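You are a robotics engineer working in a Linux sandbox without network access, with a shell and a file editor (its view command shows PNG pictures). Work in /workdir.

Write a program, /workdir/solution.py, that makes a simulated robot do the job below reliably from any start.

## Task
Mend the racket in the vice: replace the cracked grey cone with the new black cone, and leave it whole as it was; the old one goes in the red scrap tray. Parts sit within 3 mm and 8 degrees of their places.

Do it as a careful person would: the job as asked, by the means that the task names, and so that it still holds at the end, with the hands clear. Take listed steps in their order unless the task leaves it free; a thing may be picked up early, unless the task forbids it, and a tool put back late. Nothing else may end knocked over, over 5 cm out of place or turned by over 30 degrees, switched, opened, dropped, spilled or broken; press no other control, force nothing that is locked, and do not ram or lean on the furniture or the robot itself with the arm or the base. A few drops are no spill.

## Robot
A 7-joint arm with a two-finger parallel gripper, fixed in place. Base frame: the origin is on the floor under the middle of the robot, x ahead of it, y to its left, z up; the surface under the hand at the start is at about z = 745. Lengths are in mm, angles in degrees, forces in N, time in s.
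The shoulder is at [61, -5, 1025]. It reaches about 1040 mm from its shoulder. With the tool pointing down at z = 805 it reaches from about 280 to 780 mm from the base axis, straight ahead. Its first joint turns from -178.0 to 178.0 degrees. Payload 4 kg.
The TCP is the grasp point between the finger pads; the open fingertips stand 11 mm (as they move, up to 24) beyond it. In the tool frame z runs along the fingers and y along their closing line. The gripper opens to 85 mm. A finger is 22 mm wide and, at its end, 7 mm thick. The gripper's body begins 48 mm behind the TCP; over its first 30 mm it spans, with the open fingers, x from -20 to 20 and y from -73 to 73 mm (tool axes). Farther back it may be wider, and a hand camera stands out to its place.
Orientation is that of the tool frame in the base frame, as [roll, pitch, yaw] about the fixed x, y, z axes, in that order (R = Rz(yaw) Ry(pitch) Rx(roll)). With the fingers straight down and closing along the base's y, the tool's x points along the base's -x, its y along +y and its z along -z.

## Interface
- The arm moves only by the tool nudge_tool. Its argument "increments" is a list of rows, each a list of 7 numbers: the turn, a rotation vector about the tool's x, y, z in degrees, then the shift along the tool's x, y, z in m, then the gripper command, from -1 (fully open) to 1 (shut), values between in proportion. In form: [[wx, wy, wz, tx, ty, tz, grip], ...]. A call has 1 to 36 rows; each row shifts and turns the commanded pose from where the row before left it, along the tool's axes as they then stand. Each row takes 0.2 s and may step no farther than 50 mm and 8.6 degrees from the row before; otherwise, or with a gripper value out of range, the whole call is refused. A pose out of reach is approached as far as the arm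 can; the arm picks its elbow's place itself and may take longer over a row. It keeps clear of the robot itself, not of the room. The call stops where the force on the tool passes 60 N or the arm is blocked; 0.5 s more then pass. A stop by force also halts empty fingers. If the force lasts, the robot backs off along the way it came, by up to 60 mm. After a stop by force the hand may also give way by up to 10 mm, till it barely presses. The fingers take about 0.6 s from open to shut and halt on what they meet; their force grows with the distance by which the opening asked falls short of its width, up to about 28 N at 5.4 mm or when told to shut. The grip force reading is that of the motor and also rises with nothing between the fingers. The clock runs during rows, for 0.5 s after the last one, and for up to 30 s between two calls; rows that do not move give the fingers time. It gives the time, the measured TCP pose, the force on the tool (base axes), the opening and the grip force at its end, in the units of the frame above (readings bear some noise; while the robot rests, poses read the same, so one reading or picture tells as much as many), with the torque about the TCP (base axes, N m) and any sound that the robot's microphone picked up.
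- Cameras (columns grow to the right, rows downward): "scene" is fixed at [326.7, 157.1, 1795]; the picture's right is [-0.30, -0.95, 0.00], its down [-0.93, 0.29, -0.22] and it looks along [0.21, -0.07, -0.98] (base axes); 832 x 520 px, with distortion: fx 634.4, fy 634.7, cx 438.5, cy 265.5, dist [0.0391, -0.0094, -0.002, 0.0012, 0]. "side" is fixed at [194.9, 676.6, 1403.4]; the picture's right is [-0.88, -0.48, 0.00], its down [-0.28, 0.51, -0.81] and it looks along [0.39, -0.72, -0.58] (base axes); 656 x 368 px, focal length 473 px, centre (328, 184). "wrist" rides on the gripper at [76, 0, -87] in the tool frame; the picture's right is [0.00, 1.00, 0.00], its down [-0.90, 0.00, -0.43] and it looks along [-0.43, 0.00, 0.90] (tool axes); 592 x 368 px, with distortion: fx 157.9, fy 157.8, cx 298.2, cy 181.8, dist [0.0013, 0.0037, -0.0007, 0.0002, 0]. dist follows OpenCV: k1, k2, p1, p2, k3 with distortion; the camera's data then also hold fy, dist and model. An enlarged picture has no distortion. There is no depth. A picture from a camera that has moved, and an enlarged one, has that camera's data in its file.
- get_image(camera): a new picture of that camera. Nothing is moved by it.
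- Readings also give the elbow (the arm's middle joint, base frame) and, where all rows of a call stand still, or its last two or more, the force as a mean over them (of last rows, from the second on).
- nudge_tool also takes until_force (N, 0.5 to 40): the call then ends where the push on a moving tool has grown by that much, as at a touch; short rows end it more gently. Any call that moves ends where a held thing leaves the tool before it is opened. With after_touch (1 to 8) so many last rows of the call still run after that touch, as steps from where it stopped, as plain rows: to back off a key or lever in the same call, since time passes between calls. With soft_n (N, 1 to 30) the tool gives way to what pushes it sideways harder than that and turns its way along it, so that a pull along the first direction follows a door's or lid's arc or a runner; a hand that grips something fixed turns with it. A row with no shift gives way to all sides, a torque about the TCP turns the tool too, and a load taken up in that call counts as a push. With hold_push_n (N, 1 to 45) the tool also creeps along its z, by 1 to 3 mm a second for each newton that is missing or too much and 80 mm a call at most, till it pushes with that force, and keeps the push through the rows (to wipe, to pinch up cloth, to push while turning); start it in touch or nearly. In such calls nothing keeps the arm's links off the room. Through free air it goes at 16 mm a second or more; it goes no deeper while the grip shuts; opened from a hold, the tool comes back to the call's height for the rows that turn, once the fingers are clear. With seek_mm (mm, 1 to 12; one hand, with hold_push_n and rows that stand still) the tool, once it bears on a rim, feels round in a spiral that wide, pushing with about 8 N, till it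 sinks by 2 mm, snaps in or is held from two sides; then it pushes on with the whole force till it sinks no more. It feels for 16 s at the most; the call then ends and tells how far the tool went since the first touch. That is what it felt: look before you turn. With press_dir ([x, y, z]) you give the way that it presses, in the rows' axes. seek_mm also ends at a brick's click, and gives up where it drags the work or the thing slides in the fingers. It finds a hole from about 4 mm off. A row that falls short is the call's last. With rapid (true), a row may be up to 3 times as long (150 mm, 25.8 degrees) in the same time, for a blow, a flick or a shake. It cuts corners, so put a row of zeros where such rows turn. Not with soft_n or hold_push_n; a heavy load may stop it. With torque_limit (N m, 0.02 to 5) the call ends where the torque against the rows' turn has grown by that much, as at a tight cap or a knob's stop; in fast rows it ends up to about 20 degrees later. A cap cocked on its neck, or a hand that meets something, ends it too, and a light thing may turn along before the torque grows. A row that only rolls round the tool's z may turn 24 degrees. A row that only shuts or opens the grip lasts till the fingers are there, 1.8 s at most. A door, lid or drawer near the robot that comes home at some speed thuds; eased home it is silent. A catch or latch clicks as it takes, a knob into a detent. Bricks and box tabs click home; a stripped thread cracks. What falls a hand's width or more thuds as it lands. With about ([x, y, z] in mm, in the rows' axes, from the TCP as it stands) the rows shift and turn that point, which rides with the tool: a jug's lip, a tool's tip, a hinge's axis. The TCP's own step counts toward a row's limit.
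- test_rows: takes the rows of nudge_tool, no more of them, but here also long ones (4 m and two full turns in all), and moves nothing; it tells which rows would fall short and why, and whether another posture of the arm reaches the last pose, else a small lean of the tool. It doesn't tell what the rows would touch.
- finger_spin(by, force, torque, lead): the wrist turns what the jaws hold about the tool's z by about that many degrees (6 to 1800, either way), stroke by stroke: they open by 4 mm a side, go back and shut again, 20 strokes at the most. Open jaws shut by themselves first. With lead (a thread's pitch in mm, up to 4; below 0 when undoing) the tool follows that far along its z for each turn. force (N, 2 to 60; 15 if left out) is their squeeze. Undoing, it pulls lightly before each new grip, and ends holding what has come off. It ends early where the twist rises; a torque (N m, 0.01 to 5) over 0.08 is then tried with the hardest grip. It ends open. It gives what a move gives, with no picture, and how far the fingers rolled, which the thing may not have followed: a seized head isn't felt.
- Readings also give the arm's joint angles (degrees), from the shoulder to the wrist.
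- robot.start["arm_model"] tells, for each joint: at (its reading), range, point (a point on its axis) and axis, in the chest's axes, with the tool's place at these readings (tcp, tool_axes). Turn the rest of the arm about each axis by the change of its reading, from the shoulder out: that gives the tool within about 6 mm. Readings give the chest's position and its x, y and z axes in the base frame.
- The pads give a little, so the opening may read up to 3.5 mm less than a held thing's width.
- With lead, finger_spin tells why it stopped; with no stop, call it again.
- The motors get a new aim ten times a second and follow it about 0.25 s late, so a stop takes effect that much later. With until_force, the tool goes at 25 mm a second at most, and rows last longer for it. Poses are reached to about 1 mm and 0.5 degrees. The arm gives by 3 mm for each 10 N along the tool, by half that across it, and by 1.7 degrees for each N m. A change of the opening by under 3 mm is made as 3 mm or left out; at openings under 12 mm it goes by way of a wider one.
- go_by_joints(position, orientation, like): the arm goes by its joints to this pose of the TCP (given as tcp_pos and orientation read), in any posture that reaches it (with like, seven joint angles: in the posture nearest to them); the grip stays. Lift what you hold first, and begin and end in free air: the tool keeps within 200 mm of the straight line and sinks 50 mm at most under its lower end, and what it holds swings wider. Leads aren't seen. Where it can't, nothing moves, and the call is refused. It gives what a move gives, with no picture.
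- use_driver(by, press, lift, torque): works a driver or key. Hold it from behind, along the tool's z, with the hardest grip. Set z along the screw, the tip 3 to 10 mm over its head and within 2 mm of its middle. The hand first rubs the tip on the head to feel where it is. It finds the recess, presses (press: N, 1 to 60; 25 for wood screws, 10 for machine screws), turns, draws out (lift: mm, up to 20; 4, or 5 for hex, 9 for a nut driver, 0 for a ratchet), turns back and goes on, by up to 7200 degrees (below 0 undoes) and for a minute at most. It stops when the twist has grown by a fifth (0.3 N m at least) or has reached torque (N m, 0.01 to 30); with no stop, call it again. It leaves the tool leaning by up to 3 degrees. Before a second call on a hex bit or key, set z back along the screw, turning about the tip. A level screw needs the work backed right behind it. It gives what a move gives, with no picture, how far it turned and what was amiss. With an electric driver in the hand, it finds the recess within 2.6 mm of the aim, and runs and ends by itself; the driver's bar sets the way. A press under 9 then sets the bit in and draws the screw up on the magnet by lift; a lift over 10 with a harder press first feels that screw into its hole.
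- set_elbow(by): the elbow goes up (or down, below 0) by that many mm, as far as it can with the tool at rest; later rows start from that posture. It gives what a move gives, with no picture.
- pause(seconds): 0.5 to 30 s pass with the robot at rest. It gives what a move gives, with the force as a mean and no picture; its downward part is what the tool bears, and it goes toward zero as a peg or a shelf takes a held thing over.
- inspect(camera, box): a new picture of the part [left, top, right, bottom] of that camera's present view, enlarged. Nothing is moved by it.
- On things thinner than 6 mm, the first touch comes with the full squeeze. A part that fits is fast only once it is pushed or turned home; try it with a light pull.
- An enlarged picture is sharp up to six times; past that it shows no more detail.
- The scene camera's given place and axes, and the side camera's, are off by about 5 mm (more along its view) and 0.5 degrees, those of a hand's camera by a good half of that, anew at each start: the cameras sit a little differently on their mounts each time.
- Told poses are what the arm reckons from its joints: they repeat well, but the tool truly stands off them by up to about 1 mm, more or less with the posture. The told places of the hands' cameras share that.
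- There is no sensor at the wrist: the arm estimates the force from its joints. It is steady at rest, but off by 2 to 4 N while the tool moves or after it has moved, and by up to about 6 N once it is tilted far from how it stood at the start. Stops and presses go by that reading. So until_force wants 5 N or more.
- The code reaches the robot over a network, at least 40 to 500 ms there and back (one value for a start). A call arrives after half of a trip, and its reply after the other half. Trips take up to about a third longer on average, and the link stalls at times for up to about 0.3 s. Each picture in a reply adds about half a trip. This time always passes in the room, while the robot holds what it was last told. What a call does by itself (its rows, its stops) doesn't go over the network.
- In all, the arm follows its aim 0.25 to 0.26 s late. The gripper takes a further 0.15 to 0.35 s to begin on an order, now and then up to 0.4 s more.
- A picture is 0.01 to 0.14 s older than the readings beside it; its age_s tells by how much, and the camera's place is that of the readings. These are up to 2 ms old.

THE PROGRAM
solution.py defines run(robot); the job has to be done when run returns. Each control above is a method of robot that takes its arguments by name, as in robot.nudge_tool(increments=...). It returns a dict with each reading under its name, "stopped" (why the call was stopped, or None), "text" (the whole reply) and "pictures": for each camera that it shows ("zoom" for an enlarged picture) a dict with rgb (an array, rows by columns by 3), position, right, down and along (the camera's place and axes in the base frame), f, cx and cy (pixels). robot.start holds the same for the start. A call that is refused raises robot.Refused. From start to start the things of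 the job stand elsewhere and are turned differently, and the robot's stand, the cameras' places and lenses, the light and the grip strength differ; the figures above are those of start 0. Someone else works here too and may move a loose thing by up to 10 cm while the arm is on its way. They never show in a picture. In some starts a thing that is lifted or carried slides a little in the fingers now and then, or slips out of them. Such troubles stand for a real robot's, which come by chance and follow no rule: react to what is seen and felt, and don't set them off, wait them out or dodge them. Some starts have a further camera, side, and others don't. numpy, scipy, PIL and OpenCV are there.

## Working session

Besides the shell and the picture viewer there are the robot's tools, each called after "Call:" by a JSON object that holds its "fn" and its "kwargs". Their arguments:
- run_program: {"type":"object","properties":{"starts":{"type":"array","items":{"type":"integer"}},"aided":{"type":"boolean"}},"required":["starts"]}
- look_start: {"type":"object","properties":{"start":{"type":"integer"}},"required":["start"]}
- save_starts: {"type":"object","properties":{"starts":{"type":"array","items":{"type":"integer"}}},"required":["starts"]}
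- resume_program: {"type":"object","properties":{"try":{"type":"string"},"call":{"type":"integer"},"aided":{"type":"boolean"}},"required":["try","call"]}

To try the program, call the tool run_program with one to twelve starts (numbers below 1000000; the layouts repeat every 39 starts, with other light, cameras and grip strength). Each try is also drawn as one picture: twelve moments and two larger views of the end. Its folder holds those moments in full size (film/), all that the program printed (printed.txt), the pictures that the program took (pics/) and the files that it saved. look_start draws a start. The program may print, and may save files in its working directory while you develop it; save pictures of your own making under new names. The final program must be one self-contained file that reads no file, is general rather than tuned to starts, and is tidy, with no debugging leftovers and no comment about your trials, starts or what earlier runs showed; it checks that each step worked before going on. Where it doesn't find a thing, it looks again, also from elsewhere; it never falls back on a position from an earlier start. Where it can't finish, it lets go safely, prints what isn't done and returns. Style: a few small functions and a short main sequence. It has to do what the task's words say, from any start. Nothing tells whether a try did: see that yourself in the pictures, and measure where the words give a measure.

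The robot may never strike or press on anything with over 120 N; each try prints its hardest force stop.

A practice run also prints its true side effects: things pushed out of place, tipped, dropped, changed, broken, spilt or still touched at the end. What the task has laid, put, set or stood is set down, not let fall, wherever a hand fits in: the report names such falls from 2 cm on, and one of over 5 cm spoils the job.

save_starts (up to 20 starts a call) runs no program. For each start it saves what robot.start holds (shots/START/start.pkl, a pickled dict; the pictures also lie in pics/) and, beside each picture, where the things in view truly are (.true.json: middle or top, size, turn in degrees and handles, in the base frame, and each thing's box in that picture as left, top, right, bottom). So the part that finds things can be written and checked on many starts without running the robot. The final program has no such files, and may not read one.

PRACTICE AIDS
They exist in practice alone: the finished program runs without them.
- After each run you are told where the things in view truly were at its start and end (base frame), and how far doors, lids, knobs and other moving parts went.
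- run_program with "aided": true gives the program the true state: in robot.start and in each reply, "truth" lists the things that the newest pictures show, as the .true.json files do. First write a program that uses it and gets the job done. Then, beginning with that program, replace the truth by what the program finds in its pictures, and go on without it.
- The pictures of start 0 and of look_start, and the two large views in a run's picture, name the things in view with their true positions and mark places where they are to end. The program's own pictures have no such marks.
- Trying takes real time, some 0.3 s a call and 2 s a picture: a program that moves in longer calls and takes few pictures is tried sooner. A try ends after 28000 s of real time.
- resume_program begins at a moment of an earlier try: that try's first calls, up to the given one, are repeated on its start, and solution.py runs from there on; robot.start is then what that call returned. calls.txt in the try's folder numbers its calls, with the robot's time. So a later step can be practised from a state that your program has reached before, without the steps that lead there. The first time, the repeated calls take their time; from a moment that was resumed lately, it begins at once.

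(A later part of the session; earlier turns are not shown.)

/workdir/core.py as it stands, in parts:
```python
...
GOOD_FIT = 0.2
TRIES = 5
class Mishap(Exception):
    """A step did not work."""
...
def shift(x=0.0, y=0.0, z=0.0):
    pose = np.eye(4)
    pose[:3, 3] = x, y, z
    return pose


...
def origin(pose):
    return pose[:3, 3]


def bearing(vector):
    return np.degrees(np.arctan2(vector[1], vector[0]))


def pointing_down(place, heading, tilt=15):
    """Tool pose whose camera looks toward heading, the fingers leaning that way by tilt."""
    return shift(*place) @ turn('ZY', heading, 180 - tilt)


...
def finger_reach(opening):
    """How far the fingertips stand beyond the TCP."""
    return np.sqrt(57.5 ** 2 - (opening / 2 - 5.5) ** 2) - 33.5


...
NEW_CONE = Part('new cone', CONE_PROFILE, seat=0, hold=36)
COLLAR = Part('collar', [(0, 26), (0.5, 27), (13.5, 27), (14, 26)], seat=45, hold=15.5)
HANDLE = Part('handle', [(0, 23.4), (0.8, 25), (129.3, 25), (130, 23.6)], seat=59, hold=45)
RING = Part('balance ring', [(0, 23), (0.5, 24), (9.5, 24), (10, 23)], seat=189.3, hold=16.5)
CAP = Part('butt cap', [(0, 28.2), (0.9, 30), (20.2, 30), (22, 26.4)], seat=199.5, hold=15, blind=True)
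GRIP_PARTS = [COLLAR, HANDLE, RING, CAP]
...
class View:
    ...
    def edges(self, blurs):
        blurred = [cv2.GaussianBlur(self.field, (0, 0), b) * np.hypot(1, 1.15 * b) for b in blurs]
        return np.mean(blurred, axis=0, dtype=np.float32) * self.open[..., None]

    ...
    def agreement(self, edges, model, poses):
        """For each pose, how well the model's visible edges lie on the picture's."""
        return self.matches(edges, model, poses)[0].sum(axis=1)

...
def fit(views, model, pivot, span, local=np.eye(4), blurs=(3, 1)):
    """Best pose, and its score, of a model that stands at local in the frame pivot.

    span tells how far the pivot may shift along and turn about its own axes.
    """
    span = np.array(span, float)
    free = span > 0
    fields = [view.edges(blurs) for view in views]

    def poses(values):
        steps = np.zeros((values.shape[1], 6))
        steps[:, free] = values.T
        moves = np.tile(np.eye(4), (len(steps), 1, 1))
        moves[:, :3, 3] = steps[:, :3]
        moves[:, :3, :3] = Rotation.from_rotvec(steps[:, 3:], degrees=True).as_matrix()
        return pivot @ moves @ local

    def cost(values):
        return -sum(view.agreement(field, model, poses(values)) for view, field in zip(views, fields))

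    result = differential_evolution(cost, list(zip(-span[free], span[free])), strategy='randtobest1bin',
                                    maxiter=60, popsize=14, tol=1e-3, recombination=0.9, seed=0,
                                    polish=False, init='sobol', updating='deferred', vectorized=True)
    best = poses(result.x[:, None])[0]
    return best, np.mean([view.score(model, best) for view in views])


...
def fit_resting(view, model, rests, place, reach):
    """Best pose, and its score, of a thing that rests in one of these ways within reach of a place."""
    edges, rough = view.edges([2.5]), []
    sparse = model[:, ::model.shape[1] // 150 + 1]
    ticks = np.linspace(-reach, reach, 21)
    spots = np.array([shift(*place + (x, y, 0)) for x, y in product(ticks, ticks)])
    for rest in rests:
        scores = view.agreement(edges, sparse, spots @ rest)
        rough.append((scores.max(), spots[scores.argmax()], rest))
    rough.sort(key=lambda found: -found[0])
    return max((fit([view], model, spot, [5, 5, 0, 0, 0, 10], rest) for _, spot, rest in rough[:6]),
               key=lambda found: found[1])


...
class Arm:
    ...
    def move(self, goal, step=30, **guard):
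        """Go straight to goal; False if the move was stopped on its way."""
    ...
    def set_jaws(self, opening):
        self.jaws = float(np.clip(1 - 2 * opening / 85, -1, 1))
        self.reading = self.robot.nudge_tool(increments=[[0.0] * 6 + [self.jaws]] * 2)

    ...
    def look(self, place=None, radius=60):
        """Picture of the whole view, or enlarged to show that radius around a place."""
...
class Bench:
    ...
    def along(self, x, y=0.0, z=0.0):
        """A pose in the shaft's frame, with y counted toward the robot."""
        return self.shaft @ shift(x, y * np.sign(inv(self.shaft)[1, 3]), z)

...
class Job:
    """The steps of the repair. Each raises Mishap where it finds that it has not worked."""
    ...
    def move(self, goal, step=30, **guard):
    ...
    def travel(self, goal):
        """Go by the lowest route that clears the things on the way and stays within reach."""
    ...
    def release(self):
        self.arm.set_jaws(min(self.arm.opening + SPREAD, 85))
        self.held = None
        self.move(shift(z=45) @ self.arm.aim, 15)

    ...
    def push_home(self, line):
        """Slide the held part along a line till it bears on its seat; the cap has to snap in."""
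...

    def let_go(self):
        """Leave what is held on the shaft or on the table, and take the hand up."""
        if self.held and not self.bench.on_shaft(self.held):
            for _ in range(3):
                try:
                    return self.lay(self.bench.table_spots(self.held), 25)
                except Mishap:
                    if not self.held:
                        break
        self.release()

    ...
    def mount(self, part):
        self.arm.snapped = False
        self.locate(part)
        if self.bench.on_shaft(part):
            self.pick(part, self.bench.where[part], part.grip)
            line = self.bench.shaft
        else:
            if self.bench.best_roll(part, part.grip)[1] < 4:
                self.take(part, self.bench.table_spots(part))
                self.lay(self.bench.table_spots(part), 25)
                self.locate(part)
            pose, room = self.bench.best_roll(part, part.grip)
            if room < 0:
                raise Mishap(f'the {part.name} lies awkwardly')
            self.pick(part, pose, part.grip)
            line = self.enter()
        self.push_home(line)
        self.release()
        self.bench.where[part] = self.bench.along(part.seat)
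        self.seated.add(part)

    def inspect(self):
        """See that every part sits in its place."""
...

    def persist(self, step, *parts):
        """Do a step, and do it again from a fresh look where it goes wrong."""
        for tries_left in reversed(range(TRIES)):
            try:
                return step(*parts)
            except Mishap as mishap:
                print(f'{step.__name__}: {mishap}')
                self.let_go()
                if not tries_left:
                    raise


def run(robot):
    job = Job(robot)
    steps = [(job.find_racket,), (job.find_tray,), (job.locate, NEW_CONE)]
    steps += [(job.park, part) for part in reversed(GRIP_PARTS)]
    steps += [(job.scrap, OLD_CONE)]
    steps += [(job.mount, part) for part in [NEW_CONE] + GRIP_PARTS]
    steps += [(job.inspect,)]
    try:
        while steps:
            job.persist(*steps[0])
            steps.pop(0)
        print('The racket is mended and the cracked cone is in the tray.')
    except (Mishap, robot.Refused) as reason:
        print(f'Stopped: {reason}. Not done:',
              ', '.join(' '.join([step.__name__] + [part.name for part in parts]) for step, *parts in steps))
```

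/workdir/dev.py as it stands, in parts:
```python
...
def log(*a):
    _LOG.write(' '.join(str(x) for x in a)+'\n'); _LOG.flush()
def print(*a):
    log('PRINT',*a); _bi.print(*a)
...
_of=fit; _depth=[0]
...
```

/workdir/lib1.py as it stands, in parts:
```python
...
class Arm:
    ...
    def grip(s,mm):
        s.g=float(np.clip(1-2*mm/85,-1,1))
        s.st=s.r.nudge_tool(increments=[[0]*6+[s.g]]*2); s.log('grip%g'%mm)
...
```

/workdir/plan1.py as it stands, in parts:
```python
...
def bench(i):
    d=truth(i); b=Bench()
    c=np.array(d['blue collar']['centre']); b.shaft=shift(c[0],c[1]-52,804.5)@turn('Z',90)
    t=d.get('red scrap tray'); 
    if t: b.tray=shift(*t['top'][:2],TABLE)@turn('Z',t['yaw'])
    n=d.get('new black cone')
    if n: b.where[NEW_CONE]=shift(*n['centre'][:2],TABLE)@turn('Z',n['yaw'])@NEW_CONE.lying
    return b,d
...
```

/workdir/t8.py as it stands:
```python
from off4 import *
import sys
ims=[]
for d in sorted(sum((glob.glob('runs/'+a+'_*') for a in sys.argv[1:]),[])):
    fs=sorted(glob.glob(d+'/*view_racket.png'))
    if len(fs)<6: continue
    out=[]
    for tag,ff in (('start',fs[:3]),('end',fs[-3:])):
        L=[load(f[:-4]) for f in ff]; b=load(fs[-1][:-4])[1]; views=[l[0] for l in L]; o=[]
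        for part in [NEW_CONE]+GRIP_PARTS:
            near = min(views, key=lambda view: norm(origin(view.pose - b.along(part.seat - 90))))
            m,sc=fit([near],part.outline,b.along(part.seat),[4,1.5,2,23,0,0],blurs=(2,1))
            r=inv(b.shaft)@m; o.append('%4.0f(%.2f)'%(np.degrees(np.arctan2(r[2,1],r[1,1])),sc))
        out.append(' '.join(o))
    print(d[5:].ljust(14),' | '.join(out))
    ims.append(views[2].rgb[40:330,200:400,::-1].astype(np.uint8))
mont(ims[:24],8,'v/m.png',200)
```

```bash
cd /workdir; grep -h "ROLL" runs/013_*/log.txt; tail -3 runs/013_start39/log.txt
```

```text
  ROLL turn 10 [0.26, 0.13, 0.0] [0.5, -1.0, 0.2] 10.3
  ROLL turn 20 [0.16, -0.05, -0.01] [-0.8, -0.3, 0.2] 19.2
  ROLL turn 30 [0.48, 0.06, -0.11] [3.6, -2.3, 2.1] -17.8
  ROLL turn 0 [0.28, 0.28, 0.13] [3.0, -0.6, 3.4] -2.9
  ROLL turn -15 [0.7, -0.13, 0.1] [1.1, -1.4, -2.4] -17.9
  ROLL turn -30 [0.06, -0.19, -0.07] [-0.4, 1.6, -0.4] 12.9
  ROLL turn 0 [0.04, -0.11, 0.06] [-0.8, 0.5, 1.0] -1.7
  ROLL y 0 z 0 slow 0 F [-0.7, 0.0, 0.3] held -2.3 [ 1.8  0.2 -0.4] free -13.1 [ 1.  -0.3  0.4]
  ROLL y 0 z 0 slow 1 F [1.0, -1.6, 3.3] held -0.5 [1.3 0.  0.3] free -1.6 [1.  0.  0.5]
  ROLL y -1.2 z 0 slow 0 F [0.6, 0.3, 1.5] held 3.5 [ 1.7 -0.5  0.6] free 13.6 [ 0.7 -0.   0.4]
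  ROLL y -1.2 z 0 slow 1 F [-1.4, -0.4, 1.1] held 1.6 [ 2.  -0.7 -0. ] free 12.1 [ 0.8 -0.1  0.6]
  ROLL y 1.2 z 0 slow 0 F [3.3, -0.7, 1.7] held 0.9 [ 2.3  0.4 -0.3] free -2.0 [-0.  -0.2  1.1]
  ROLL y 1.2 z 0 slow 1 F [1.8, 0.3, 1.1] held -1.1 [2.9 0.3 0.4] free -12.2 [ 1.9 -0.4  0.3]
  ROLL y 0 z -2.5 slow 0 F [-0.1, -2.2, 6.0] held -0.7 [ 3.  -0.4  0.2] free 1.2 [ 2.4 -0.5  0.7]
  ROLL y 0 z -2.5 slow 1 F [1.6, -0.8, 3.2] held 2.4 [ 3.  -0.4  0. ] free -9.3 [ 3.  -0.5  0.5]
  ROLL y -1.2 z -2.5 slow 0 F [-3.5, 0.2, 4.3] held 7.6 [ 3.  -0.3  1.1] free 9.7 [ 3.  -0.1  0.9]
  ROLL y -1.2 z -2.5 slow 1 F [-0.3, -3.9, 4.3] held 1.2 [ 3.  -0.7  0.6] free 12.9 [ 3.  -0.3  0.5]
  ROLL y 1.2 z -2.5 slow 0 F [2.6, -2.9, 3.4] held 0.6 [3.  0.1 0.9] free -8.5 [ 3.  -0.6  0.6]
  ROLL y 1.2 z -2.5 slow 1 F [3.1, -1.6, 5.1] held 7.2 [ 3.  -0.1  0.6] free 4.8 [ 3.  -0.1  0.8]
  ROLL y 0 z 2.5 slow 0 F [-0.5, -2.1, -1.2] held 3.0 [ 3.  -0.4  2. ] free 1.6 [ 3.  -0.1  0.6]
  ROLL y 0 z 2.5 slow 1 F [0.5, -4.0, -3.0] held -0.4 [ 3.  -0.1  1.9] free 1.5 [ 3.  -0.2  1. ]
  ROLL y -1.2 z 2.5 slow 0 F [1.9, -1.6, -5.9] held 1.0 [ 3.  -0.5  2. ] free 14.9 [ 3.  -0.1  0.9]
  ROLL y -1.2 z 2.5 slow 1 F [-0.9, 0.8, -0.4] held 1.4 [ 3.  -0.6  2. ] free 12.5 [ 3.  -0.1  0.7]
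  ROLL y 1.2 z 2.5 slow 0 F [3.3, 1.4, -3.2] held -1.8 [3.  0.1 1.6] free -2.5 [ 3.  -0.1  0.6]
  ROLL y 1.2 z 2.5 slow 1 F [0.9, -0.3, -0.7] held -0.8 [ 3.  -0.1  0.8] free -12.5 [ 1.7 -0.2  0.6]
  ROLL y 0 z 0 slow 0 F [1.0, -2.1, 2.7] held -0.5 [ 1.6 -0.1  0.3] free -0.3 [ 1.  -0.3  0.7]
  ROLL y 0 z 0 slow 1 F [-1.2, -0.1, 1.3] held -3.9 [ 0.3 -0.8  1.9] free 13.7 [ 0.9 -0.4  0.5]
  ROLL y -1.2 z 0 slow 0 F [-0.5, -1.3, 3.7] held 1.1 [ 1.7 -0.4  0.1] free 9.8 [ 1.1 -0.   0.3]
  ROLL y -1.2 z 0 slow 1 F [-1.5, -0.7, 0.3] held -0.2 [ 3.  -0.8 -0.1] free 14.6 [ 1.2 -0.2  0.5]
  ROLL y 1.2 z 0 slow 0 F [2.3, -1.4, 0.2] held -1.3 [1.3 0.2 0.5] free -13.3 [ 1.  -0.4  0.4]
  ROLL y 1.2 z 0 slow 1 F [0.3, 0.5, 2.8] held -0.2 [-0.5  0.6  1.3] free -15.0 [ 0.8 -0.5  0.3]
  ROLL y 0 z -2.5 slow 0 F [-2.6, -0.6, 4.2] held -0.8 [ 1.4 -0.5 -0. ] free 1.3 [ 0.1 -0.3  0.8]
  ROLL y 0 z -2.5 slow 1 F [-0.2, -2.6, 4.8] held 1.5 [ 1.  -0.5  0.2] free 10.6 [ 0.7 -0.4  0.5]
  ROLL y -1.2 z -2.5 slow 0 F [-1.7, -0.7, 8.7] held -2.9 [ 0.8 -0.6  0.5] free 3.9 [ 0.4 -0.   0.6]
  ROLL y -1.2 z -2.5 slow 1 F [-2.8, -1.5, 5.7] held 2.1 [-0.1 -0.7  0.6] free 7.0 [ 0.2 -0.3  0.3]
  ROLL y 1.2 z -2.5 slow 0 F [-0.4, -3.0, 3.3] held 2.8 [-0.3 -0.4  0.6] free 9.6 [ 0.4 -0.1  0.4]
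  ROLL y 1.2 z -2.5 slow 1 F [1.1, -0.4, 5.1] held -3.1 [ 0.2 -0.   0.5] free -4.6 [ 0.1 -0.1  0.7]
  ROLL y 0 z 2.5 slow 0 F [0.4, -1.9, -0.8] held -1.2 [ 2.5 -0.1  0.7] free -4.4 [ 0.6 -0.6  0.4]
  ROLL y 0 z 2.5 slow 1 F [1.0, 1.0, -1.4] held 2.4 [1.1 0.1 1.1] free 13.5 [ 1.1 -0.   0.3]
  ROLL y -1.2 z 2.5 slow 0 F [-1.6, -0.6, -1.4] held 0.2 [ 0.6 -0.5  1.6] free 13.6 [ 1.  -0.   0.4]
  ROLL y -1.2 z 2.5 slow 1 F [1.2, -0.4, 0.7] held 1.3 [ 2.2 -0.5  0.3] free 20.8 [ 0.5 -0.4  0.4]
  ROLL y 1.2 z 2.5 slow 0 F [2.3, -0.8, 0.5] held -0.9 [1.3 0.3 1.2] free -12.7 [ 0.9 -0.3  0.4]
  ROLL y 1.2 z 2.5 slow 1 F [3.2, -0.2, -3.2] held -2.7 [1.1 0.1 1.6] free -12.7 [ 1.4 -0.3  0.3]
  ROLL turn 10 [-0.22, -0.07, -0.22] [-3.6, 2.1, -0.9] 8.0
  ROLL turn 20 [-0.17, -0.04, -0.05] [-1.3, 2.0, -1.3] 14.9
  ROLL turn 30 [-0.18, -0.1, -0.07] [2.1, 1.7, -1.4] 15.0
  ROLL turn 0 [-0.29, 0.14, -0.17] [3.9, 3.3, -3.1] -1.3
  ROLL turn -15 [-0.22, -0.03, -0.14] [3.7, 2.1, -3.9] -15.9
  ROLL turn -30 [0.0, 0.08, 0.02] [6.2, 1.6, -6.1] 14.2
  ROLL turn 0 [-0.19, -0.07, -0.12] [3.2, 2.4, -3.1] -0.9
  ROLL y 0 z 0 slow 0 F [3.2, 2.5, -3.1] held -1.1 [0.5 0.9 0.6] free -14.1 [-0.3  0.4  0.3]
  ROLL y 0 z 0 slow 1 F [1.5, 1.8, 1.2] held 2.3 [0.2 0.9 0.3] free -12.5 [ 0.6  0.5 -0. ]
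  ROLL y -1.2 z 0 slow 0 F [-1.5, 1.7, 0.1] held 2.0 [ 0.8 -0.   0.3] free 13.9 [ 0.7  0.6 -0.5]
  ROLL y -1.2 z 0 slow 1 F [-1.4, 1.2, 2.1] held -0.0 [ 1.4 -0.  -0.5] free 13.1 [ 0.7  0.5 -0.3]
  ROLL y 1.2 z 0 slow 0 F [1.6, 1.2, 0.7] held -0.0 [ 1.2  0.9 -0.3] free -10.4 [ 0.8  0.1 -0.1]
  ROLL y 1.2 z 0 slow 1 F [1.2, 1.8, 0.5] held 0.9 [ 2.1  1.  -0.6] free -14.6 [0.4 0.5 0.2]
  ROLL y 0 z -2.5 slow 0 F [0.0, 2.2, 1.7] held 0.3 [ 1.3  0.3 -0.8] free 2.4 [0.4 0.4 0.2]
  ROLL y 0 z -2.5 slow 1 F [1.3, 1.1, 4.2] held -0.5 [ 0.7 -0.1 -0.1] free 5.3 [ 1.   0.3 -0.3]
  ROLL y -1.2 z -2.5 slow 0 F [-1.0, 0.6, 3.7] held -2.0 [ 1.4  0.2 -0.1] free 2.8 [ 0.8  0.4 -0. ]
  ROLL y -1.2 z -2.5 slow 1 F [-2.7, -0.8, 5.6] held -1.1 [ 2.1 -0.1 -0.9] free 4.8 [ 0.9  0.3 -0. ]
  ROLL y 1.2 z -2.5 slow 0 F [2.2, 0.9, 4.8] held -1.2 [ 2.9  0.7 -0.9] free -4.0 [ 1.7  0.6 -0.1]
  ROLL y 1.2 z -2.5 slow 1 F [1.4, 2.5, 2.5] held -2.9 [ 2.6  0.7 -1. ] free -1.9 [ 1.1  0.5 -0.1]
  ROLL y 0 z 2.5 slow 0 F [0.8, 1.9, -3.5] held 0.1 [ 2.   0.6 -0.1] free -7.3 [ 1.1  0.5 -0.2]
  ROLL y 0 z 2.5 slow 1 F [0.8, 2.3, -2.3] held -0.5 [2.1 0.2 0.1] free 3.0 [0.8 0.5 0.1]
  ROLL y -1.2 z 2.5 slow 0 F [-1.3, -0.3, -3.6] held -1.6 [ 1.6 -0.   0.4] free 13.0 [ 0.8  0.6 -0.3]
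  ROLL y -1.2 z 2.5 slow 1 F [-0.9, 0.9, -2.2] held -2.1 [ 2.5 -0.1  0.8] free 13.3 [ 2.   0.4 -0.3]
  ROLL y 1.2 z 2.5 slow 0 F [1.2, 1.5, -1.2] held -2.8 [3.  0.6 0.8] free -5.3 [2.4 0.4 0. ]
  ROLL y 1.2 z 2.5 slow 1 F [0.3, 2.0, -3.6] held 0.7 [3.  0.8 0.4] free -0.5 [ 2.5  0.7 -0.2]
  ROLL y 0 z 0 slow 0 F [-1.1, 1.5, -0.2] held -0.4 [ 3.  -0.1  0.6] free 12.7 [ 2.7  0.8 -0.2]
  ROLL y 0 z 0 slow 1 F [-0.5, 2.2, -0.2] held -0.9 [ 3.  -0.1  0.9] free 12.8 [ 2.9  0.7 -0.1]
  ROLL y -1.2 z 0 slow 0 F [-2.8, 2.0, 0.0] held -1.9 [ 3.  -0.1  1.2] free 15.5 [3.  0.7 0.4]
  ROLL y -1.2 z 0 slow 1 F [-2.2, 1.4, 2.0] held -2.0 [ 3.  -0.3  0.4] free 12.7 [ 3.   0.6 -0.5]
  ROLL y 1.2 z 0 slow 0 F [0.7, 1.4, -1.0] held -1.5 [ 3.   0.9 -0. ] free -9.5 [3.  0.5 0.1]
  ROLL y 1.2 z 0 slow 1 F [0.5, 2.4, 1.6] held -2.0 [ 3.   0.5 -0.4] free -7.1 [ 3.   0.5 -0. ]
  ROLL y 0 z -2.5 slow 0 F [-0.4, 1.7, 4.3] held -1.3 [3.  0.1 0.4] free 6.0 [3.  0.5 0.7]
  ROLL y 0 z -2.5 slow 1 F [-0.6, 1.4, 4.3] held -0.6 [2.2 0.1 1.4] free 5.5 [3.  0.5 0.7]
  ROLL y -1.2 z -2.5 slow 0 F [-5.4, 0.0, 2.4] held -1.8 [ 3.  -0.1  1.1] free 13.5 [3.  0.4 0.7]
  ROLL y -1.2 z -2.5 slow 1 F [-2.9, 0.5, 2.7] held -1.6 [ 3.  -0.2  1.4] free 12.9 [3.  0.4 1.1]
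  ROLL y 1.2 z -2.5 slow 0 F [-0.3, 1.8, 2.7] held -2.4 [3.  0.2 1.6] free -2.5 [3.  0.5 1. ]
  ROLL y 1.2 z -2.5 slow 1 F [0.2, 1.2, 4.1] held -1.6 [ 3. -0.  1.] free -4.9 [3.  0.1 0.7]
  ROLL y 0 z 2.5 slow 0 F [-0.1, 1.6, -1.5] held -1.0 [ 3.  -0.1  1.9] free 4.8 [3.  0.  0.7]
  ROLL y 0 z 2.5 slow 1 F [0.7, 1.3, -0.9] held -1.2 [ 3.  -0.2  1.7] free 12.7 [2.9 0.2 0.5]
  ROLL y -1.2 z 2.5 slow 0 F [-0.9, 1.7, 0.8] held -1.8 [ 3.  -0.2  2. ] free 15.8 [3.  0.3 1.3]
  ROLL y -1.2 z 2.5 slow 1 F [0.0, 1.1, 0.7] held -0.5 [3.  0.1 2. ] free 13.2 [3.  0.1 1.9]
  ROLL y 1.2 z 2.5 slow 0 F [1.8, 1.7, -1.0] held -3.3 [3.  0.4 2. ] free -7.1 [3.  0.4 1.8]
  ROLL y 1.2 z 2.5 slow 1 F [3.0, 1.6, -3.0] held -2.5 [3.  0.6 2. ] free 3.0 [3.  0.4 1.5]
  jaws 50 -> 50.0 gf=0.1 F=[-0.3, 0.0, 0.1]
PRINT Stopped: end. Not done: mount collar, mount handle, mount balance ring, mount butt cap, inspect
exits [[-1.2, 0.9], [-0.1, 1.3], [-0.3, 0.5], [-0.3, 0.9], [-0.8, 0.4]] cpu 15
```

```bash
cd /workdir; python3 - <<'E'
s=open('core.py').read()
def rep(a,b):
    global s
    assert s.count(a)==1,(s.count(a),a); s=s.replace(a,b)
rep('''    def let_go(self):''','''    def see_roll(self, part):
        """By how many degrees a seated part is turned about the shaft."""
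        view = self.arm.look(origin(self.bench.along(part.seat + min(part.length / 2, 40))), 40)
        pose, _ = fit([view], part.outline, self.bench.along(part.seat), [3, 2, 2, 23, 0, 0], blurs=(2, 1))
        return bearing((inv(self.bench.shaft) @ pose)[1:3, 1])

    def line_up(self, part):
        """Roll a seated part under the shut fingertips till its flats lie as they should."""
        def touching(y, height):
            return self.bench.shaft @ shift(part.seat, y, part.width + height) @ part.grip.tool

        if part is CAP:
            return
        for _ in range(TRIES):
            roll = self.see_roll(part)
            if abs(roll) < 4:
                return
            arc = np.radians(roll) * part.width / 2
            self.arm.set_jaws(0)
            for y, height in ((-arc, 6), (-arc, -4), (0, -4), (0, 20)):
                self.move(touching(y, height), 4, until_force=20)
        print(f'The {part.name} stays a little turned on the shaft.')

    def let_go(self):''')
rep('''        self.push_home(line)
        self.release()
        self.bench.where[part] = self.bench.along(part.seat)
        self.seated.add(part)
''','''        self.push_home(line)
        self.release()
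        self.bench.where[part] = self.bench.along(part.seat)
        self.seated.add(part)
        self.line_up(part)
''')
open('core.py','w').write(s)
E
cat > devx.py <<'E'

_osr=Job.see_roll
def see_roll(self,part):
    r=_osr(self,part); log('  ROLL',part.name,'%.1f'%r); return r
Job.see_roll=see_roll
_oin=Job.inspect
def inspect(self):
    _oin(self); log('  ROLL final')
    for part in [NEW_CONE]+GRIP_PARTS:
        self.travel(self.bench.along(part.seat,0,45)@part.grip.tool); self.see_roll(part)
Job.inspect=inspect
E
cat core.py dev.py devx.py > solution.py
```

```text
(no output)
```

Call:
{"fn": "run_program", "kwargs": {"starts": [39,58,41,47], "aided": true}}

```text
start 39: the program ran to its end; ended at 328 s after 226 calls; force stops 0; side effects: none; picture: runs/014_start39/film.png
truly, at the start (base frame, mm): new black cone middle [478.0, 45.0, 758.0], turned 100.0 degrees; blue collar middle [646.0, 162.0, 804.0], turned -90.0 degrees; orange racket handle middle [646.0, 234.0, 804.0], turned 90.0 degrees; balance ring middle [646.0, 304.0, 804.0], turned -90.0 degrees; white butt cap middle [646.0, 321.0, 805.0], turned -90.0 degrees; cracked grey cone middle [646.0, 133.0, 804.0], turned -90.0 degrees; red scrap tray top [499.0, 171.0, 749.0], turned 34.0 degrees; red scrap tray middle [499.0, 171.0, 759.0], turned 34.0 degrees
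truly, at the end (base frame, mm): new black cone middle [646.0, 132.0, 805.0], turned -153.0 degrees; blue collar middle [646.0, 162.0, 804.0], turned -180.0 degrees; orange racket handle middle [646.0, 234.0, 805.0], turned 180.0 degrees; balance ring middle [646.0, 304.0, 804.0], turned 0.0 degrees; white butt cap middle [646.0, 321.0, 805.0], turned -2.0 degrees; cracked grey cone middle [499.0, 170.0, 761.0], turned 126.0 degrees; red scrap tray top [499.0, 171.0, 749.0], turned 34.0 degrees; red scrap tray middle [499.0, 171.0, 759.0], turned 34.0 degrees; handle leaflet middle [870.0, 118.0, 878.0], turned -87.0 degrees
The racket is mended and the cracked cone is in the tray.

start 58: the program ran to its end; ended at 336 s after 227 calls; force stops 0; side effects: none; picture: runs/014_start58/film.png
truly, at the start (base frame, mm): new black cone middle [444.0, 46.0, 758.0], turned 60.0 degrees; blue collar middle [696.0, 162.0, 804.0], turned -90.0 degrees; orange racket handle middle [696.0, 235.0, 804.0], turned 90.0 degrees; balance ring middle [696.0, 305.0, 804.0], turned -90.0 degrees; white butt cap middle [696.0, 321.0, 805.0], turned -90.0 degrees; cracked grey cone middle [696.0, 133.0, 804.0], turned -90.0 degrees; red scrap tray top [583.0, 165.0, 749.0], turned -176.0 degrees; red scrap tray middle [583.0, 165.0, 759.0], turned -176.0 degrees
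truly, at the end (base frame, mm): new black cone middle [696.0, 133.0, 804.0], turned -180.0 degrees; blue collar middle [696.0, 162.0, 804.0], turned 0.0 degrees; orange racket handle middle [696.0, 234.0, 804.0], turned 0.0 degrees; balance ring middle [696.0, 304.0, 804.0], turned -180.0 degrees; white butt cap middle [696.0, 321.0, 805.0], turned -1.0 degrees; cracked grey cone middle [583.0, 166.0, 761.0], turned 90.0 degrees; red scrap tray top [583.0, 165.0, 749.0], turned -176.0 degrees; red scrap tray middle [583.0, 165.0, 759.0], turned -176.0 degrees; handle leaflet middle [915.0, 145.0, 878.0], turned -97.0 degrees
The racket is mended and the cracked cone is in the tray.

start 41: the program ran to its end; ended at 352 s after 203 calls; force stops 0; side effects: none; picture: runs/014_start41/film.png
truly, at the start (base frame, mm): new black cone middle [529.0, 15.0, 758.0], turned 100.0 degrees; blue collar middle [646.0, 162.0, 804.0], turned -90.0 degrees; orange racket handle middle [646.0, 234.0, 804.0], turned 90.0 degrees; balance ring middle [646.0, 304.0, 804.0], turned -90.0 degrees; white butt cap middle [646.0, 321.0, 805.0], turned -90.0 degrees; cracked grey cone middle [646.0, 133.0, 804.0], turned -90.0 degrees; red scrap tray top [518.0, 142.0, 749.0], turned 153.0 degrees
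truly, at the end (base frame, mm): new black cone middle [646.0, 132.0, 805.0], turned -177.0 degrees; blue collar middle [646.0, 162.0, 804.0], turned 0.0 degrees; orange racket handle middle [646.0, 234.0, 804.0], turned 0.0 degrees; balance ring middle [646.0, 304.0, 804.0], turned -180.0 degrees; white butt cap middle [646.0, 321.0, 805.0], turned -2.0 degrees; cracked grey cone middle [520.0, 141.0, 761.0], turned 72.0 degrees; red scrap tray top [518.0, 142.0, 749.0], turned 153.0 degrees; red scrap tray middle [518.0, 142.0, 759.0], turned 153.0 degrees; handle leaflet middle [847.0, 112.0, 878.0], turned -91.0 degrees
The racket is mended and the cracked cone is in the tray.

start 47: the program ran to its end; ended at 385 s after 247 calls; force stops 0; side effects: none; picture: runs/014_start47/film.png
truly, at the start (base frame, mm): new black cone middle [569.0, -35.0, 758.0], turned 54.0 degrees; blue collar middle [696.0, 62.0, 804.0], turned -90.0 degrees; orange racket handle middle [696.0, 134.0, 804.0], turned 90.0 degrees; balance ring middle [696.0, 204.0, 804.0], turned -90.0 degrees; white butt cap middle [696.0, 221.0, 805.0], turned -90.0 degrees; cracked grey cone middle [696.0, 33.0, 804.0], turned -90.0 degrees; red scrap tray top [600.0, 240.0, 749.0], turned 66.0 degrees
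truly, at the end (base frame, mm): new black cone middle [696.0, 32.0, 805.0], turned -179.0 degrees; blue collar middle [696.0, 62.0, 804.0], turned 0.0 degrees; orange racket handle middle [696.0, 134.0, 804.0], turned 0.0 degrees; balance ring middle [696.0, 204.0, 804.0], turned 0.0 degrees; white butt cap middle [696.0, 221.0, 805.0], turned -1.0 degrees; cracked grey cone middle [599.0, 238.0, 761.0], turned 144.0 degrees; red scrap tray top [600.0, 240.0, 749.0], turned 66.0 degrees; red scrap tray middle [600.0, 240.0, 759.0], turned 66.0 degrees; handle leaflet middle [896.0, 121.0, 878.0], turned -76.0 degrees
The balance ring stays a little turned on the shaft.
The racket is mended and the cracked cone is in the tray.
```

```bash
cd /workdir; for d in runs/014_*; do echo $d $(grep -h "ROLL" $d/log.txt | sed 's/ROLL//; s/balance//; s/new//'); done; grep -h "line_up" runs/014_start58/log.txt | cut -c1-170 | head -40; python3 t8.py 014
```

```text
runs/014_start39 cone 6.1 cone -0.9 collar 15.1 collar -5.7 collar 2.6 handle 1.0 ring 7.3 ring -9.4 ring -9.8 ring 0.5 final cone 0.7 collar 11.4 handle 1.8 ring 0.4 butt cap 0.2
runs/014_start41 cone 1.1 collar 12.3 collar -1.4 handle -1.1 ring -5.3 ring -1.4 final cone 0.6 collar -7.8 handle -1.2 ring 3.4 butt cap -0.1
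runs/014_start47 cone -6.3 cone -6.2 cone 3.6 collar -12.4 collar -1.1 handle -8.9 handle 0.6 ring -5.8 ring 7.0 ring -6.5 ring -7.1 ring -8.4 final cone 2.6 collar -2.2 handle -7.5 ring -3.7 butt cap -0.3
runs/014_start58 cone -4.3 cone 4.4 cone 3.5 collar -13.3 collar -2.1 handle -5.2 handle -0.7 ring -9.9 ring -8.7 ring 2.1 final cone 2.2 collar -7.7 handle -4.1 ring 0.7 butt cap -1.0
  fit see_roll<see_roll<line_up    [695.9 110.9 804.4] h=90.1 p=0.0 score=0.21 d=[ 0.   0.5 -0.1]
  mv line_up<mount<_persist       t=177 c=[695.8 142.5 849.  -90.1  14.7  -0.3] e=[ 0.4  1.7 -0.9] F=[0.6, 0.8, 0.5] op=0.0 j6,7=[70.6, -83.8]  
  mv line_up<mount<_persist       t=178 c=[696.1 142.5 842.7 -90.1  14.7  -0.1] e=[0.7 1.7 2.8] F=[-0.1, 0.8, 4.8] op=0.0 j6,7=[69.6, -83.4]  
  mv line_up<mount<_persist       t=179 c=[696.5 142.6 842.7 -90.1  14.7  -0.1] e=[0.2 1.8 2.8] F=[-1.3, 0.4, 5.5] op=0.0 j6,7=[69.7, -83.5]  
  mv line_up<mount<_persist       t=181 c=[696.3 142.8 863.6 -90.1  14.7  -0.2] e=[ 0.   2.  -0.3] F=[0.3, 1.2, 0.2] op=0.0 j6,7=[72.3, -84.5]  
  fit see_roll<see_roll<line_up    [695.8 111.2 804. ] h=90.1 p=0.0 score=0.27 d=[ 0.3  0.5 -0.4]
  mv line_up<mount<_persist       t=184 c=[696.9 141.7 848.7 -89.5  14.9   0.2] e=[-0.3  0.9 -1.2] F=[-0.1, 0.5, -0.3] op=0.0 j6,7=[70.0, -83.0]  
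  mv line_up<mount<_persist       t=185 c=[697.1 141.5 843.  -89.5  14.9   0.3] e=[-0.1  0.7  3.1] F=[-0.7, 1.0, 5.9] op=0.0 j6,7=[69.3, -82.6]  
  mv line_up<mount<_persist       t=186 c=[696.8 141.6 842.8 -89.5  14.8   0.3] e=[0.5 0.8 2.9] F=[-0.6, -0.2, 6.3] op=0.0 j6,7=[69.2, -82.7]  
  mv line_up<mount<_persist       t=188 c=[696.5 142.  863.5 -89.5  14.8   0.3] e=[ 0.2  1.2 -0.4] F=[0.7, 1.2, 0.0] op=0.0 j6,7=[71.6, -83.6]  
  fit see_roll<see_roll<line_up    [695.8 111.2 804.4] h=90.1 p=0.0 score=0.28 d=[ 0.4  0.6 -0. ]
  fit see_roll<see_roll<line_up    [695.9 156.  804.4] h=90.1 p=0.0 score=0.36 d=[ 0.2  0.4 -0. ]
  mv line_up<mount<_persist       t=221 c=[692.7 166.6 849.9 -90.1  15.2  -0.1] e=[-0.4  1.3 -0.8] F=[-0.1, 1.0, 1.3] op=0.0 j6,7=[69.3, -86.0]  
  mv line_up<mount<_persist       t=222 c=[694.3 165.6 844.3 -89.7  15.1  -0. ] e=[1.2 0.3 3.6] F=[0.8, 0.3, 4.6] op=0.0 j6,7=[69.0, -85.6]  
  mv line_up<mount<_persist       t=223 c=[696.6 165.7 843.7 -89.7  15.1  -0.1] e=[0.4 0.4 3. ] F=[-1.7, -0.1, 5.1] op=0.0 j6,7=[69.6, -85.8]  
  mv line_up<mount<_persist       t=225 c=[696.2 165.2 864.3 -89.7  15.   -0.3] e=[-0.  -0.1 -0.4] F=[0.1, 1.2, -0.6] op=0.0 j6,7=[72.3, -86.7]  
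  fit see_roll<see_roll<line_up    [695.5 155.5 804.7] h=90.1 p=0.0 score=0.36 d=[-0.4  0.7  0.2]
  fit see_roll<see_roll<line_up    [696.3 170.3 805.3] h=90.1 p=0.0 score=0.18 d=[ 0.4 -0.   0.9]
  mv line_up<mount<_persist       t=259 c=[695.  209.1 850.  -89.8  14.8  -0. ] e=[-0.   0.3  0.1] F=[-0.7, 2.3, 1.3] op=0.0 j6,7=[70.1, -90.3]  
  mv line_up<mount<_persist       t=260 c=[695.4 209.2 843.1 -89.8  14.8   0.1] e=[0.4 0.4 3.2] F=[0.9, 0.8, 4.2] op=0.0 j6,7=[69.1, -89.9]  
  mv line_up<mount<_persist       t=261 c=[695.5 209.2 843.1 -89.8  14.8   0.1] e=[-0.6  0.4  3.2] F=[0.0, 0.6, 5.2] op=0.0 j6,7=[69.2, -90.0]  
  mv line_up<mount<_persist       t=263 c=[696.2 209.3 864.4 -89.8  14.8   0.1] e=[0.1 0.5 0.5] F=[-0.7, 0.8, 0.0] op=0.0 j6,7=[71.9, -91.0]  
  fit see_roll<see_roll<line_up    [695.9 169.7 804.7] h=90.1 p=0.0 score=0.16 d=[-0.2  0.3  0.3]
  fit see_roll<see_roll<line_up    [695.8 300.1 804.2] h=90.1 p=0.0 score=0.31 d=[-0.1  0.2 -0.3]
  mv line_up<mount<_persist       t=289 c=[694.3 310.  849.4 -89.8  15.1   0.1] e=[ 0.5 -0.6 -0. ] F=[-0.2, 1.4, 1.4] op=0.0 j6,7=[72.8, -100.6]  
  mv line_up<mount<_persist       t=290 c=[695.2 310.2 842.5 -89.9  14.9   0.2] e=[ 1.4 -0.4  3.1] F=[1.8, 1.0, 5.0] op=0.0 j6,7=[72.1, -100.6]  
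  mv line_up<mount<_persist       t=291 c=[695.7 310.2 842.4 -89.9  14.9  -0. ] e=[-0.2 -0.4  3. ] F=[-0.3, 1.0, 5.7] op=0.0 j6,7=[72.6, -100.7]  
  mv line_up<mount<_persist       t=293 c=[695.9 310.7 863.5 -89.9  14.9  -0.1] e=[-0.   0.1  0.1] F=[-0.1, 1.1, -0.8] op=0.0 j6,7=[75.3, -101.8]  
  fit see_roll<see_roll<line_up    [695.9 300.1 804.9] h=90.1 p=0.0 score=0.31 d=[-0.1  0.1  0.5]
  mv line_up<mount<_persist       t=295 c=[693.8 310.8 849.4 -89.9  14.9  -0.2] e=[-0.3  0.2 -0. ] F=[0.8, 1.8, 1.3] op=0.0 j6,7=[73.3, -101.0]  
  mv line_up<mount<_persist       t=296 c=[694.7 310.9 842.5 -89.9  14.9   0.1] e=[0.6 0.3 3.1] F=[0.8, 0.8, 5.3] op=0.0 j6,7=[72.2, -100.7]  
  mv line_up<mount<_persist       t=297 c=[695.9 310.9 842.4 -89.9  15.   -0.1] e=[-0.   0.3  3. ] F=[-1.4, 0.6, 6.0] op=0.0 j6,7=[72.8, -100.8]  
  mv line_up<mount<_persist       t=299 c=[695.9 310.2 863.1 -89.9  14.9  -0.1] e=[-0.  -0.4 -0.3] F=[-0.2, 0.4, 0.1] op=0.0 j6,7=[75.3, -101.7]  
  fit see_roll<see_roll<line_up    [695.7 300.3 804.3] h=90.1 p=0.0 score=0.27 d=[ 0.1  0.2 -0.1]
014_start39       1(0.16)   -0(0.40)    4(0.44)    2(0.33)    1(0.36) |    1(0.15)   10(0.40)    5(0.45)    0(0.33)    1(0.35)
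014_start41       1(0.15)   -0(0.37)   -4(0.40)   -2(0.33)   -0(0.33) |   -1(0.19)   -7(0.46)   -2(0.41)    0(0.29)   -0(0.33)
014_start47       1(0.10)    0(0.39)    4(0.43)   -0(0.31)    0(0.32) |    1(0.21)   -3(0.48)   -8(0.48)   -5(0.32)    0(0.34)
014_start58       1(0.16)   -0(0.38)   -4(0.42)   -2(0.33)    0(0.35) |    2(0.19)   -7(0.42)   -4(0.45)   -0(0.32)   -1(0.36)
```

```bash
cd /workdir; python3 - <<'E'
s=open('core.py').read()
def rep(a,b):
    global s
    assert s.count(a)==1,(s.count(a),a); s=s.replace(a,b)
def cut(a,b,new=''):
    global s
    i=s.index(a); j=s.index(b,i); s=s[:i]+new+s[j:]
cut('    def see_roll(self, part):','    def let_go(self):')
rep('''        self.line_up(part)
''','')
rep('''    best = poses(result.x[:, None])[0]
    return best, np.mean([view.score(model, best) for view in views])''','''    best = poses(result.x[:, None])
    return best[0], np.mean([view.agreement(view.edges([1]), model, best) for view in views])''')
rep('''    return max((fit([view], model, spot, [5, 5, 0, 0, 0, 10], rest) for _, spot, rest in rough[:6]),
               key=lambda found: found[1])
''','''    poses = [fit([view], model, spot, [5, 5, 0, 0, 0, 10], rest)[0] for _, spot, rest in rough[:6]]
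    return max(((pose, view.score(model, pose)) for pose in poses), key=lambda found: found[1])
''')
cut('    def inspect(self):','    def persist(','''    def inspect(self, part):
        """See that a part sits in its place; by how many degrees it is turned about the shaft."""
        self.travel(self.fingertips_on(part, 0, 30))
        view = self.arm.look(origin(self.bench.along(part.seat + max(part.length / 2, part.length - 30))), 40)
        pose, score = fit([view], part.outline, self.bench.along(part.seat), [7, 2, 2, 23, 0, 0], blurs=(2, 1))
        error = inv(self.bench.along(part.seat)) @ pose
        if score < GOOD_FIT / 2 or abs(error[0, 3]) > 5:
            raise Mishap(f'the {part.name} is not seen in its place')
        return bearing(error[1:3, 1])

    def fingertips_on(self, part, y, height):
        """Tool pose with the edge of the shut fingertips at a height over a seated part."""
        edge = pointing_down((part.seat + part.length - 6, y, part.width / 2 + height), 0, 30)
        return self.bench.shaft @ edge @ shift(-10.5, 0, -finger_reach(0))

    def line_up(self):
        """Roll the parts under the fingertips till their flats are in line, as they were."""
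        self.arm.set_jaws(0)
        self.inspect(CAP)
        for _ in range(12):
            rolled = False
            for part in (HANDLE, NEW_CONE, COLLAR, RING):
                roll = self.inspect(part)
                if abs(roll) > 4.5:
                    rolled, arc = True, np.radians(roll) * part.width / 2
                    for y, height in ((-arc, 5), (-arc, -3.5), (0, -3.5), (0, 30)):
                        self.move(self.fingertips_on(part, y, height), 25, until_force=20)
            if not rolled:
                return
        raise Mishap('the flats would not stay in line')

''')
rep('(job.inspect,)]','(job.line_up,)]')
open('core.py','w').write(s)
E
cat > devx.py <<'E'

_osr=Job.inspect
def inspect(self,part):
    r=_osr(self,part); log('  ROLL',part.name.split()[-1],'%.1f'%r); return r
Job.inspect=inspect
_oin=Job.line_up
def line_up(self):
    _oin(self); log('  ROLL final')
    for part in [HANDLE,NEW_CONE,COLLAR,RING]:
        self.travel(self.bench.along(part.seat,0,45)@part.grip.tool); b=self.bench
        v=self.arm.look(origin(b.along(part.seat+min(part.length/2,40))),38)
        m,sc=_of([v],part.outline,b.along(part.seat),[3,2,2,23,0,0],np.eye(4),(2,1)); log('  ROLL %.1f'%bearing((inv(b.shaft)@m)[1:3,1]))
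Job.line_up=line_up
E
cat core.py dev.py devx.py > solution.py
```

```text
(no output)
```

Call:
{"fn": "run_program", "kwargs": {"starts": [51,55,57,60], "aided": true}}

```text
start 51: the program ran to its end; ended at 340 s after 208 calls; force stops 0; side effects: none; picture: runs/015_start51/film.png
truly, at the start (base frame, mm): new black cone middle [391.0, -107.0, 758.0], turned 95.0 degrees; blue collar middle [596.0, 62.0, 804.0], turned -90.0 degrees; orange racket handle middle [596.0, 134.0, 804.0], turned 90.0 degrees; balance ring middle [596.0, 204.0, 804.0], turned -90.0 degrees; white butt cap middle [596.0, 221.0, 805.0], turned -90.0 degrees; cracked grey cone middle [596.0, 33.0, 804.0], turned -90.0 degrees; red scrap tray top [412.0, 31.0, 749.0], turned -3.0 degrees; red scrap tray middle [412.0, 31.0, 759.0], turned -3.0 degrees
truly, at the end (base frame, mm): new black cone middle [596.0, 32.0, 804.0], turned 0.0 degrees; blue collar middle [596.0, 62.0, 804.0], turned 0.0 degrees; orange racket handle middle [596.0, 134.0, 804.0], turned 0.0 degrees; balance ring middle [596.0, 204.0, 804.0], turned 0.0 degrees; white butt cap middle [596.0, 221.0, 805.0], turned -1.0 degrees; cracked grey cone middle [412.0, 29.0, 761.0], turned 90.0 degrees; red scrap tray top [412.0, 31.0, 749.0], turned -4.0 degrees; handle leaflet middle [860.0, 234.0, 878.0], turned -86.0 degrees; red scrap tray middle [412.0, 31.0, 759.0], turned -4.0 degrees
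line_up: the handle is not seen in its place
line_up: the handle is not seen in its place
line_up: the handle is not seen in its place
line_up: the handle is not seen in its place
line_up: the handle is not seen in its place
Stopped: the handle is not seen in its place. Not done: line_up

start 55: the program ran to its end; ended at 358 s after 235 calls; force stops 0; side effects: none; picture: runs/015_start55/film.png
truly, at the start (base frame, mm): new black cone middle [460.0, -85.0, 758.0], turned 58.0 degrees; blue collar middle [646.0, 62.0, 804.0], turned -90.0 degrees; orange racket handle middle [646.0, 135.0, 804.0], turned 90.0 degrees; balance ring middle [646.0, 205.0, 804.0], turned -90.0 degrees; white butt cap middle [646.0, 221.0, 805.0], turned -90.0 degrees; cracked grey cone middle [646.0, 33.0, 804.0], turned -90.0 degrees; red scrap tray top [523.0, 161.0, 749.0], turned -76.0 degrees; red scrap tray middle [523.0, 161.0, 759.0], turned -76.0 degrees; handle leaflet middle [805.0, 149.0, 878.0], turned -86.0 degrees
truly, at the end (base frame, mm): new black cone middle [646.0, 33.0, 804.0], turned -180.0 degrees; blue collar middle [646.0, 62.0, 804.0], turned 0.0 degrees; orange racket handle middle [646.0, 134.0, 804.0], turned 0.0 degrees; balance ring middle [646.0, 204.0, 804.0], turned 0.0 degrees; white butt cap middle [646.0, 221.0, 805.0], turned -1.0 degrees; cracked grey cone middle [524.0, 159.0, 761.0], turned 180.0 degrees; red scrap tray top [523.0, 161.0, 749.0], turned -76.0 degrees; handle leaflet middle [805.0, 149.0, 878.0], turned -86.0 degrees; red scrap tray middle [523.0, 161.0, 759.0], turned -76.0 degrees
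The racket is mended and the cracked cone is in the tray.

start 57: the program ran to its end; ended at 582 s after 348 calls; force stops 0; side effects: none; picture: runs/015_start57/film.png
truly, at the start (base frame, mm): new black cone middle [476.0, 20.0, 758.0], turned 82.0 degrees; blue collar middle [646.0, 112.0, 804.0], turned -90.0 degrees; orange racket handle middle [646.0, 185.0, 804.0], turned 90.0 degrees; balance ring middle [646.0, 255.0, 804.0], turned -90.0 degrees; white butt cap middle [646.0, 271.0, 805.0], turned -90.0 degrees; cracked grey cone middle [646.0, 83.0, 804.0], turned -90.0 degrees; red scrap tray top [568.0, 268.0, 749.0], turned -126.0 degrees; red scrap tray middle [568.0, 268.0, 759.0], turned -126.0 degrees
truly, at the end (base frame, mm): blue collar middle [646.0, 112.0, 804.0], turned 0.0 degrees; orange racket handle middle [646.0, 185.0, 804.0], turned 0.0 degrees; balance ring middle [646.0, 255.0, 804.0], turned 0.0 degrees; white butt cap middle [646.0, 271.0, 805.0], turned -180.0 degrees; cracked grey cone middle [569.0, 269.0, 761.0], turned 145.0 degrees; red scrap tray top [568.0, 268.0, 749.0], turned -126.0 degrees; red scrap tray middle [568.0, 268.0, 759.0], turned -126.0 degrees; handle leaflet middle [834.0, 135.0, 878.0], turned -78.0 degrees
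line_up: the handle is not seen in its place
line_up: the handle is not seen in its place
line_up: the handle is not seen in its place
line_up: the handle is not seen in its place
line_up: the handle is not seen in its place
Stopped: the handle is not seen in its place. Not done: line_up

start 60: the program ran to its end; ended at 449 s after 310 calls; force stops 0; side effects: none; picture: runs/015_start60/film.png
truly, at the start (base frame, mm): new black cone middle [522.0, 13.0, 758.0], turned 119.0 degrees; blue collar middle [696.0, 112.0, 804.0], turned -90.0 degrees; orange racket handle middle [696.0, 185.0, 804.0], turned 90.0 degrees; balance ring middle [696.0, 255.0, 804.0], turned -90.0 degrees; white butt cap middle [696.0, 271.0, 805.0], turned -90.0 degrees; cracked grey cone middle [696.0, 83.0, 804.0], turned -90.0 degrees; red scrap tray top [539.0, 151.0, 749.0], turned -56.0 degrees; red scrap tray middle [539.0, 151.0, 759.0], turned -56.0 degrees
truly, at the end (base frame, mm): new black cone middle [696.0, 83.0, 804.0], turned -180.0 degrees; blue collar middle [696.0, 113.0, 804.0], turned -180.0 degrees; orange racket handle middle [696.0, 185.0, 805.0], turned 0.0 degrees; balance ring middle [696.0, 255.0, 804.0], turned 0.0 degrees; white butt cap middle [696.0, 271.0, 805.0], turned -1.0 degrees; cracked grey cone middle [541.0, 148.0, 761.0], turned -144.0 degrees; red scrap tray top [539.0, 151.0, 749.0], turned -56.0 degrees; red scrap tray middle [539.0, 151.0, 759.0], turned -56.0 degrees; handle leaflet middle [922.0, 138.0, 878.0], turned -88.0 degrees
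The racket is mended and the cracked cone is in the tray.
```

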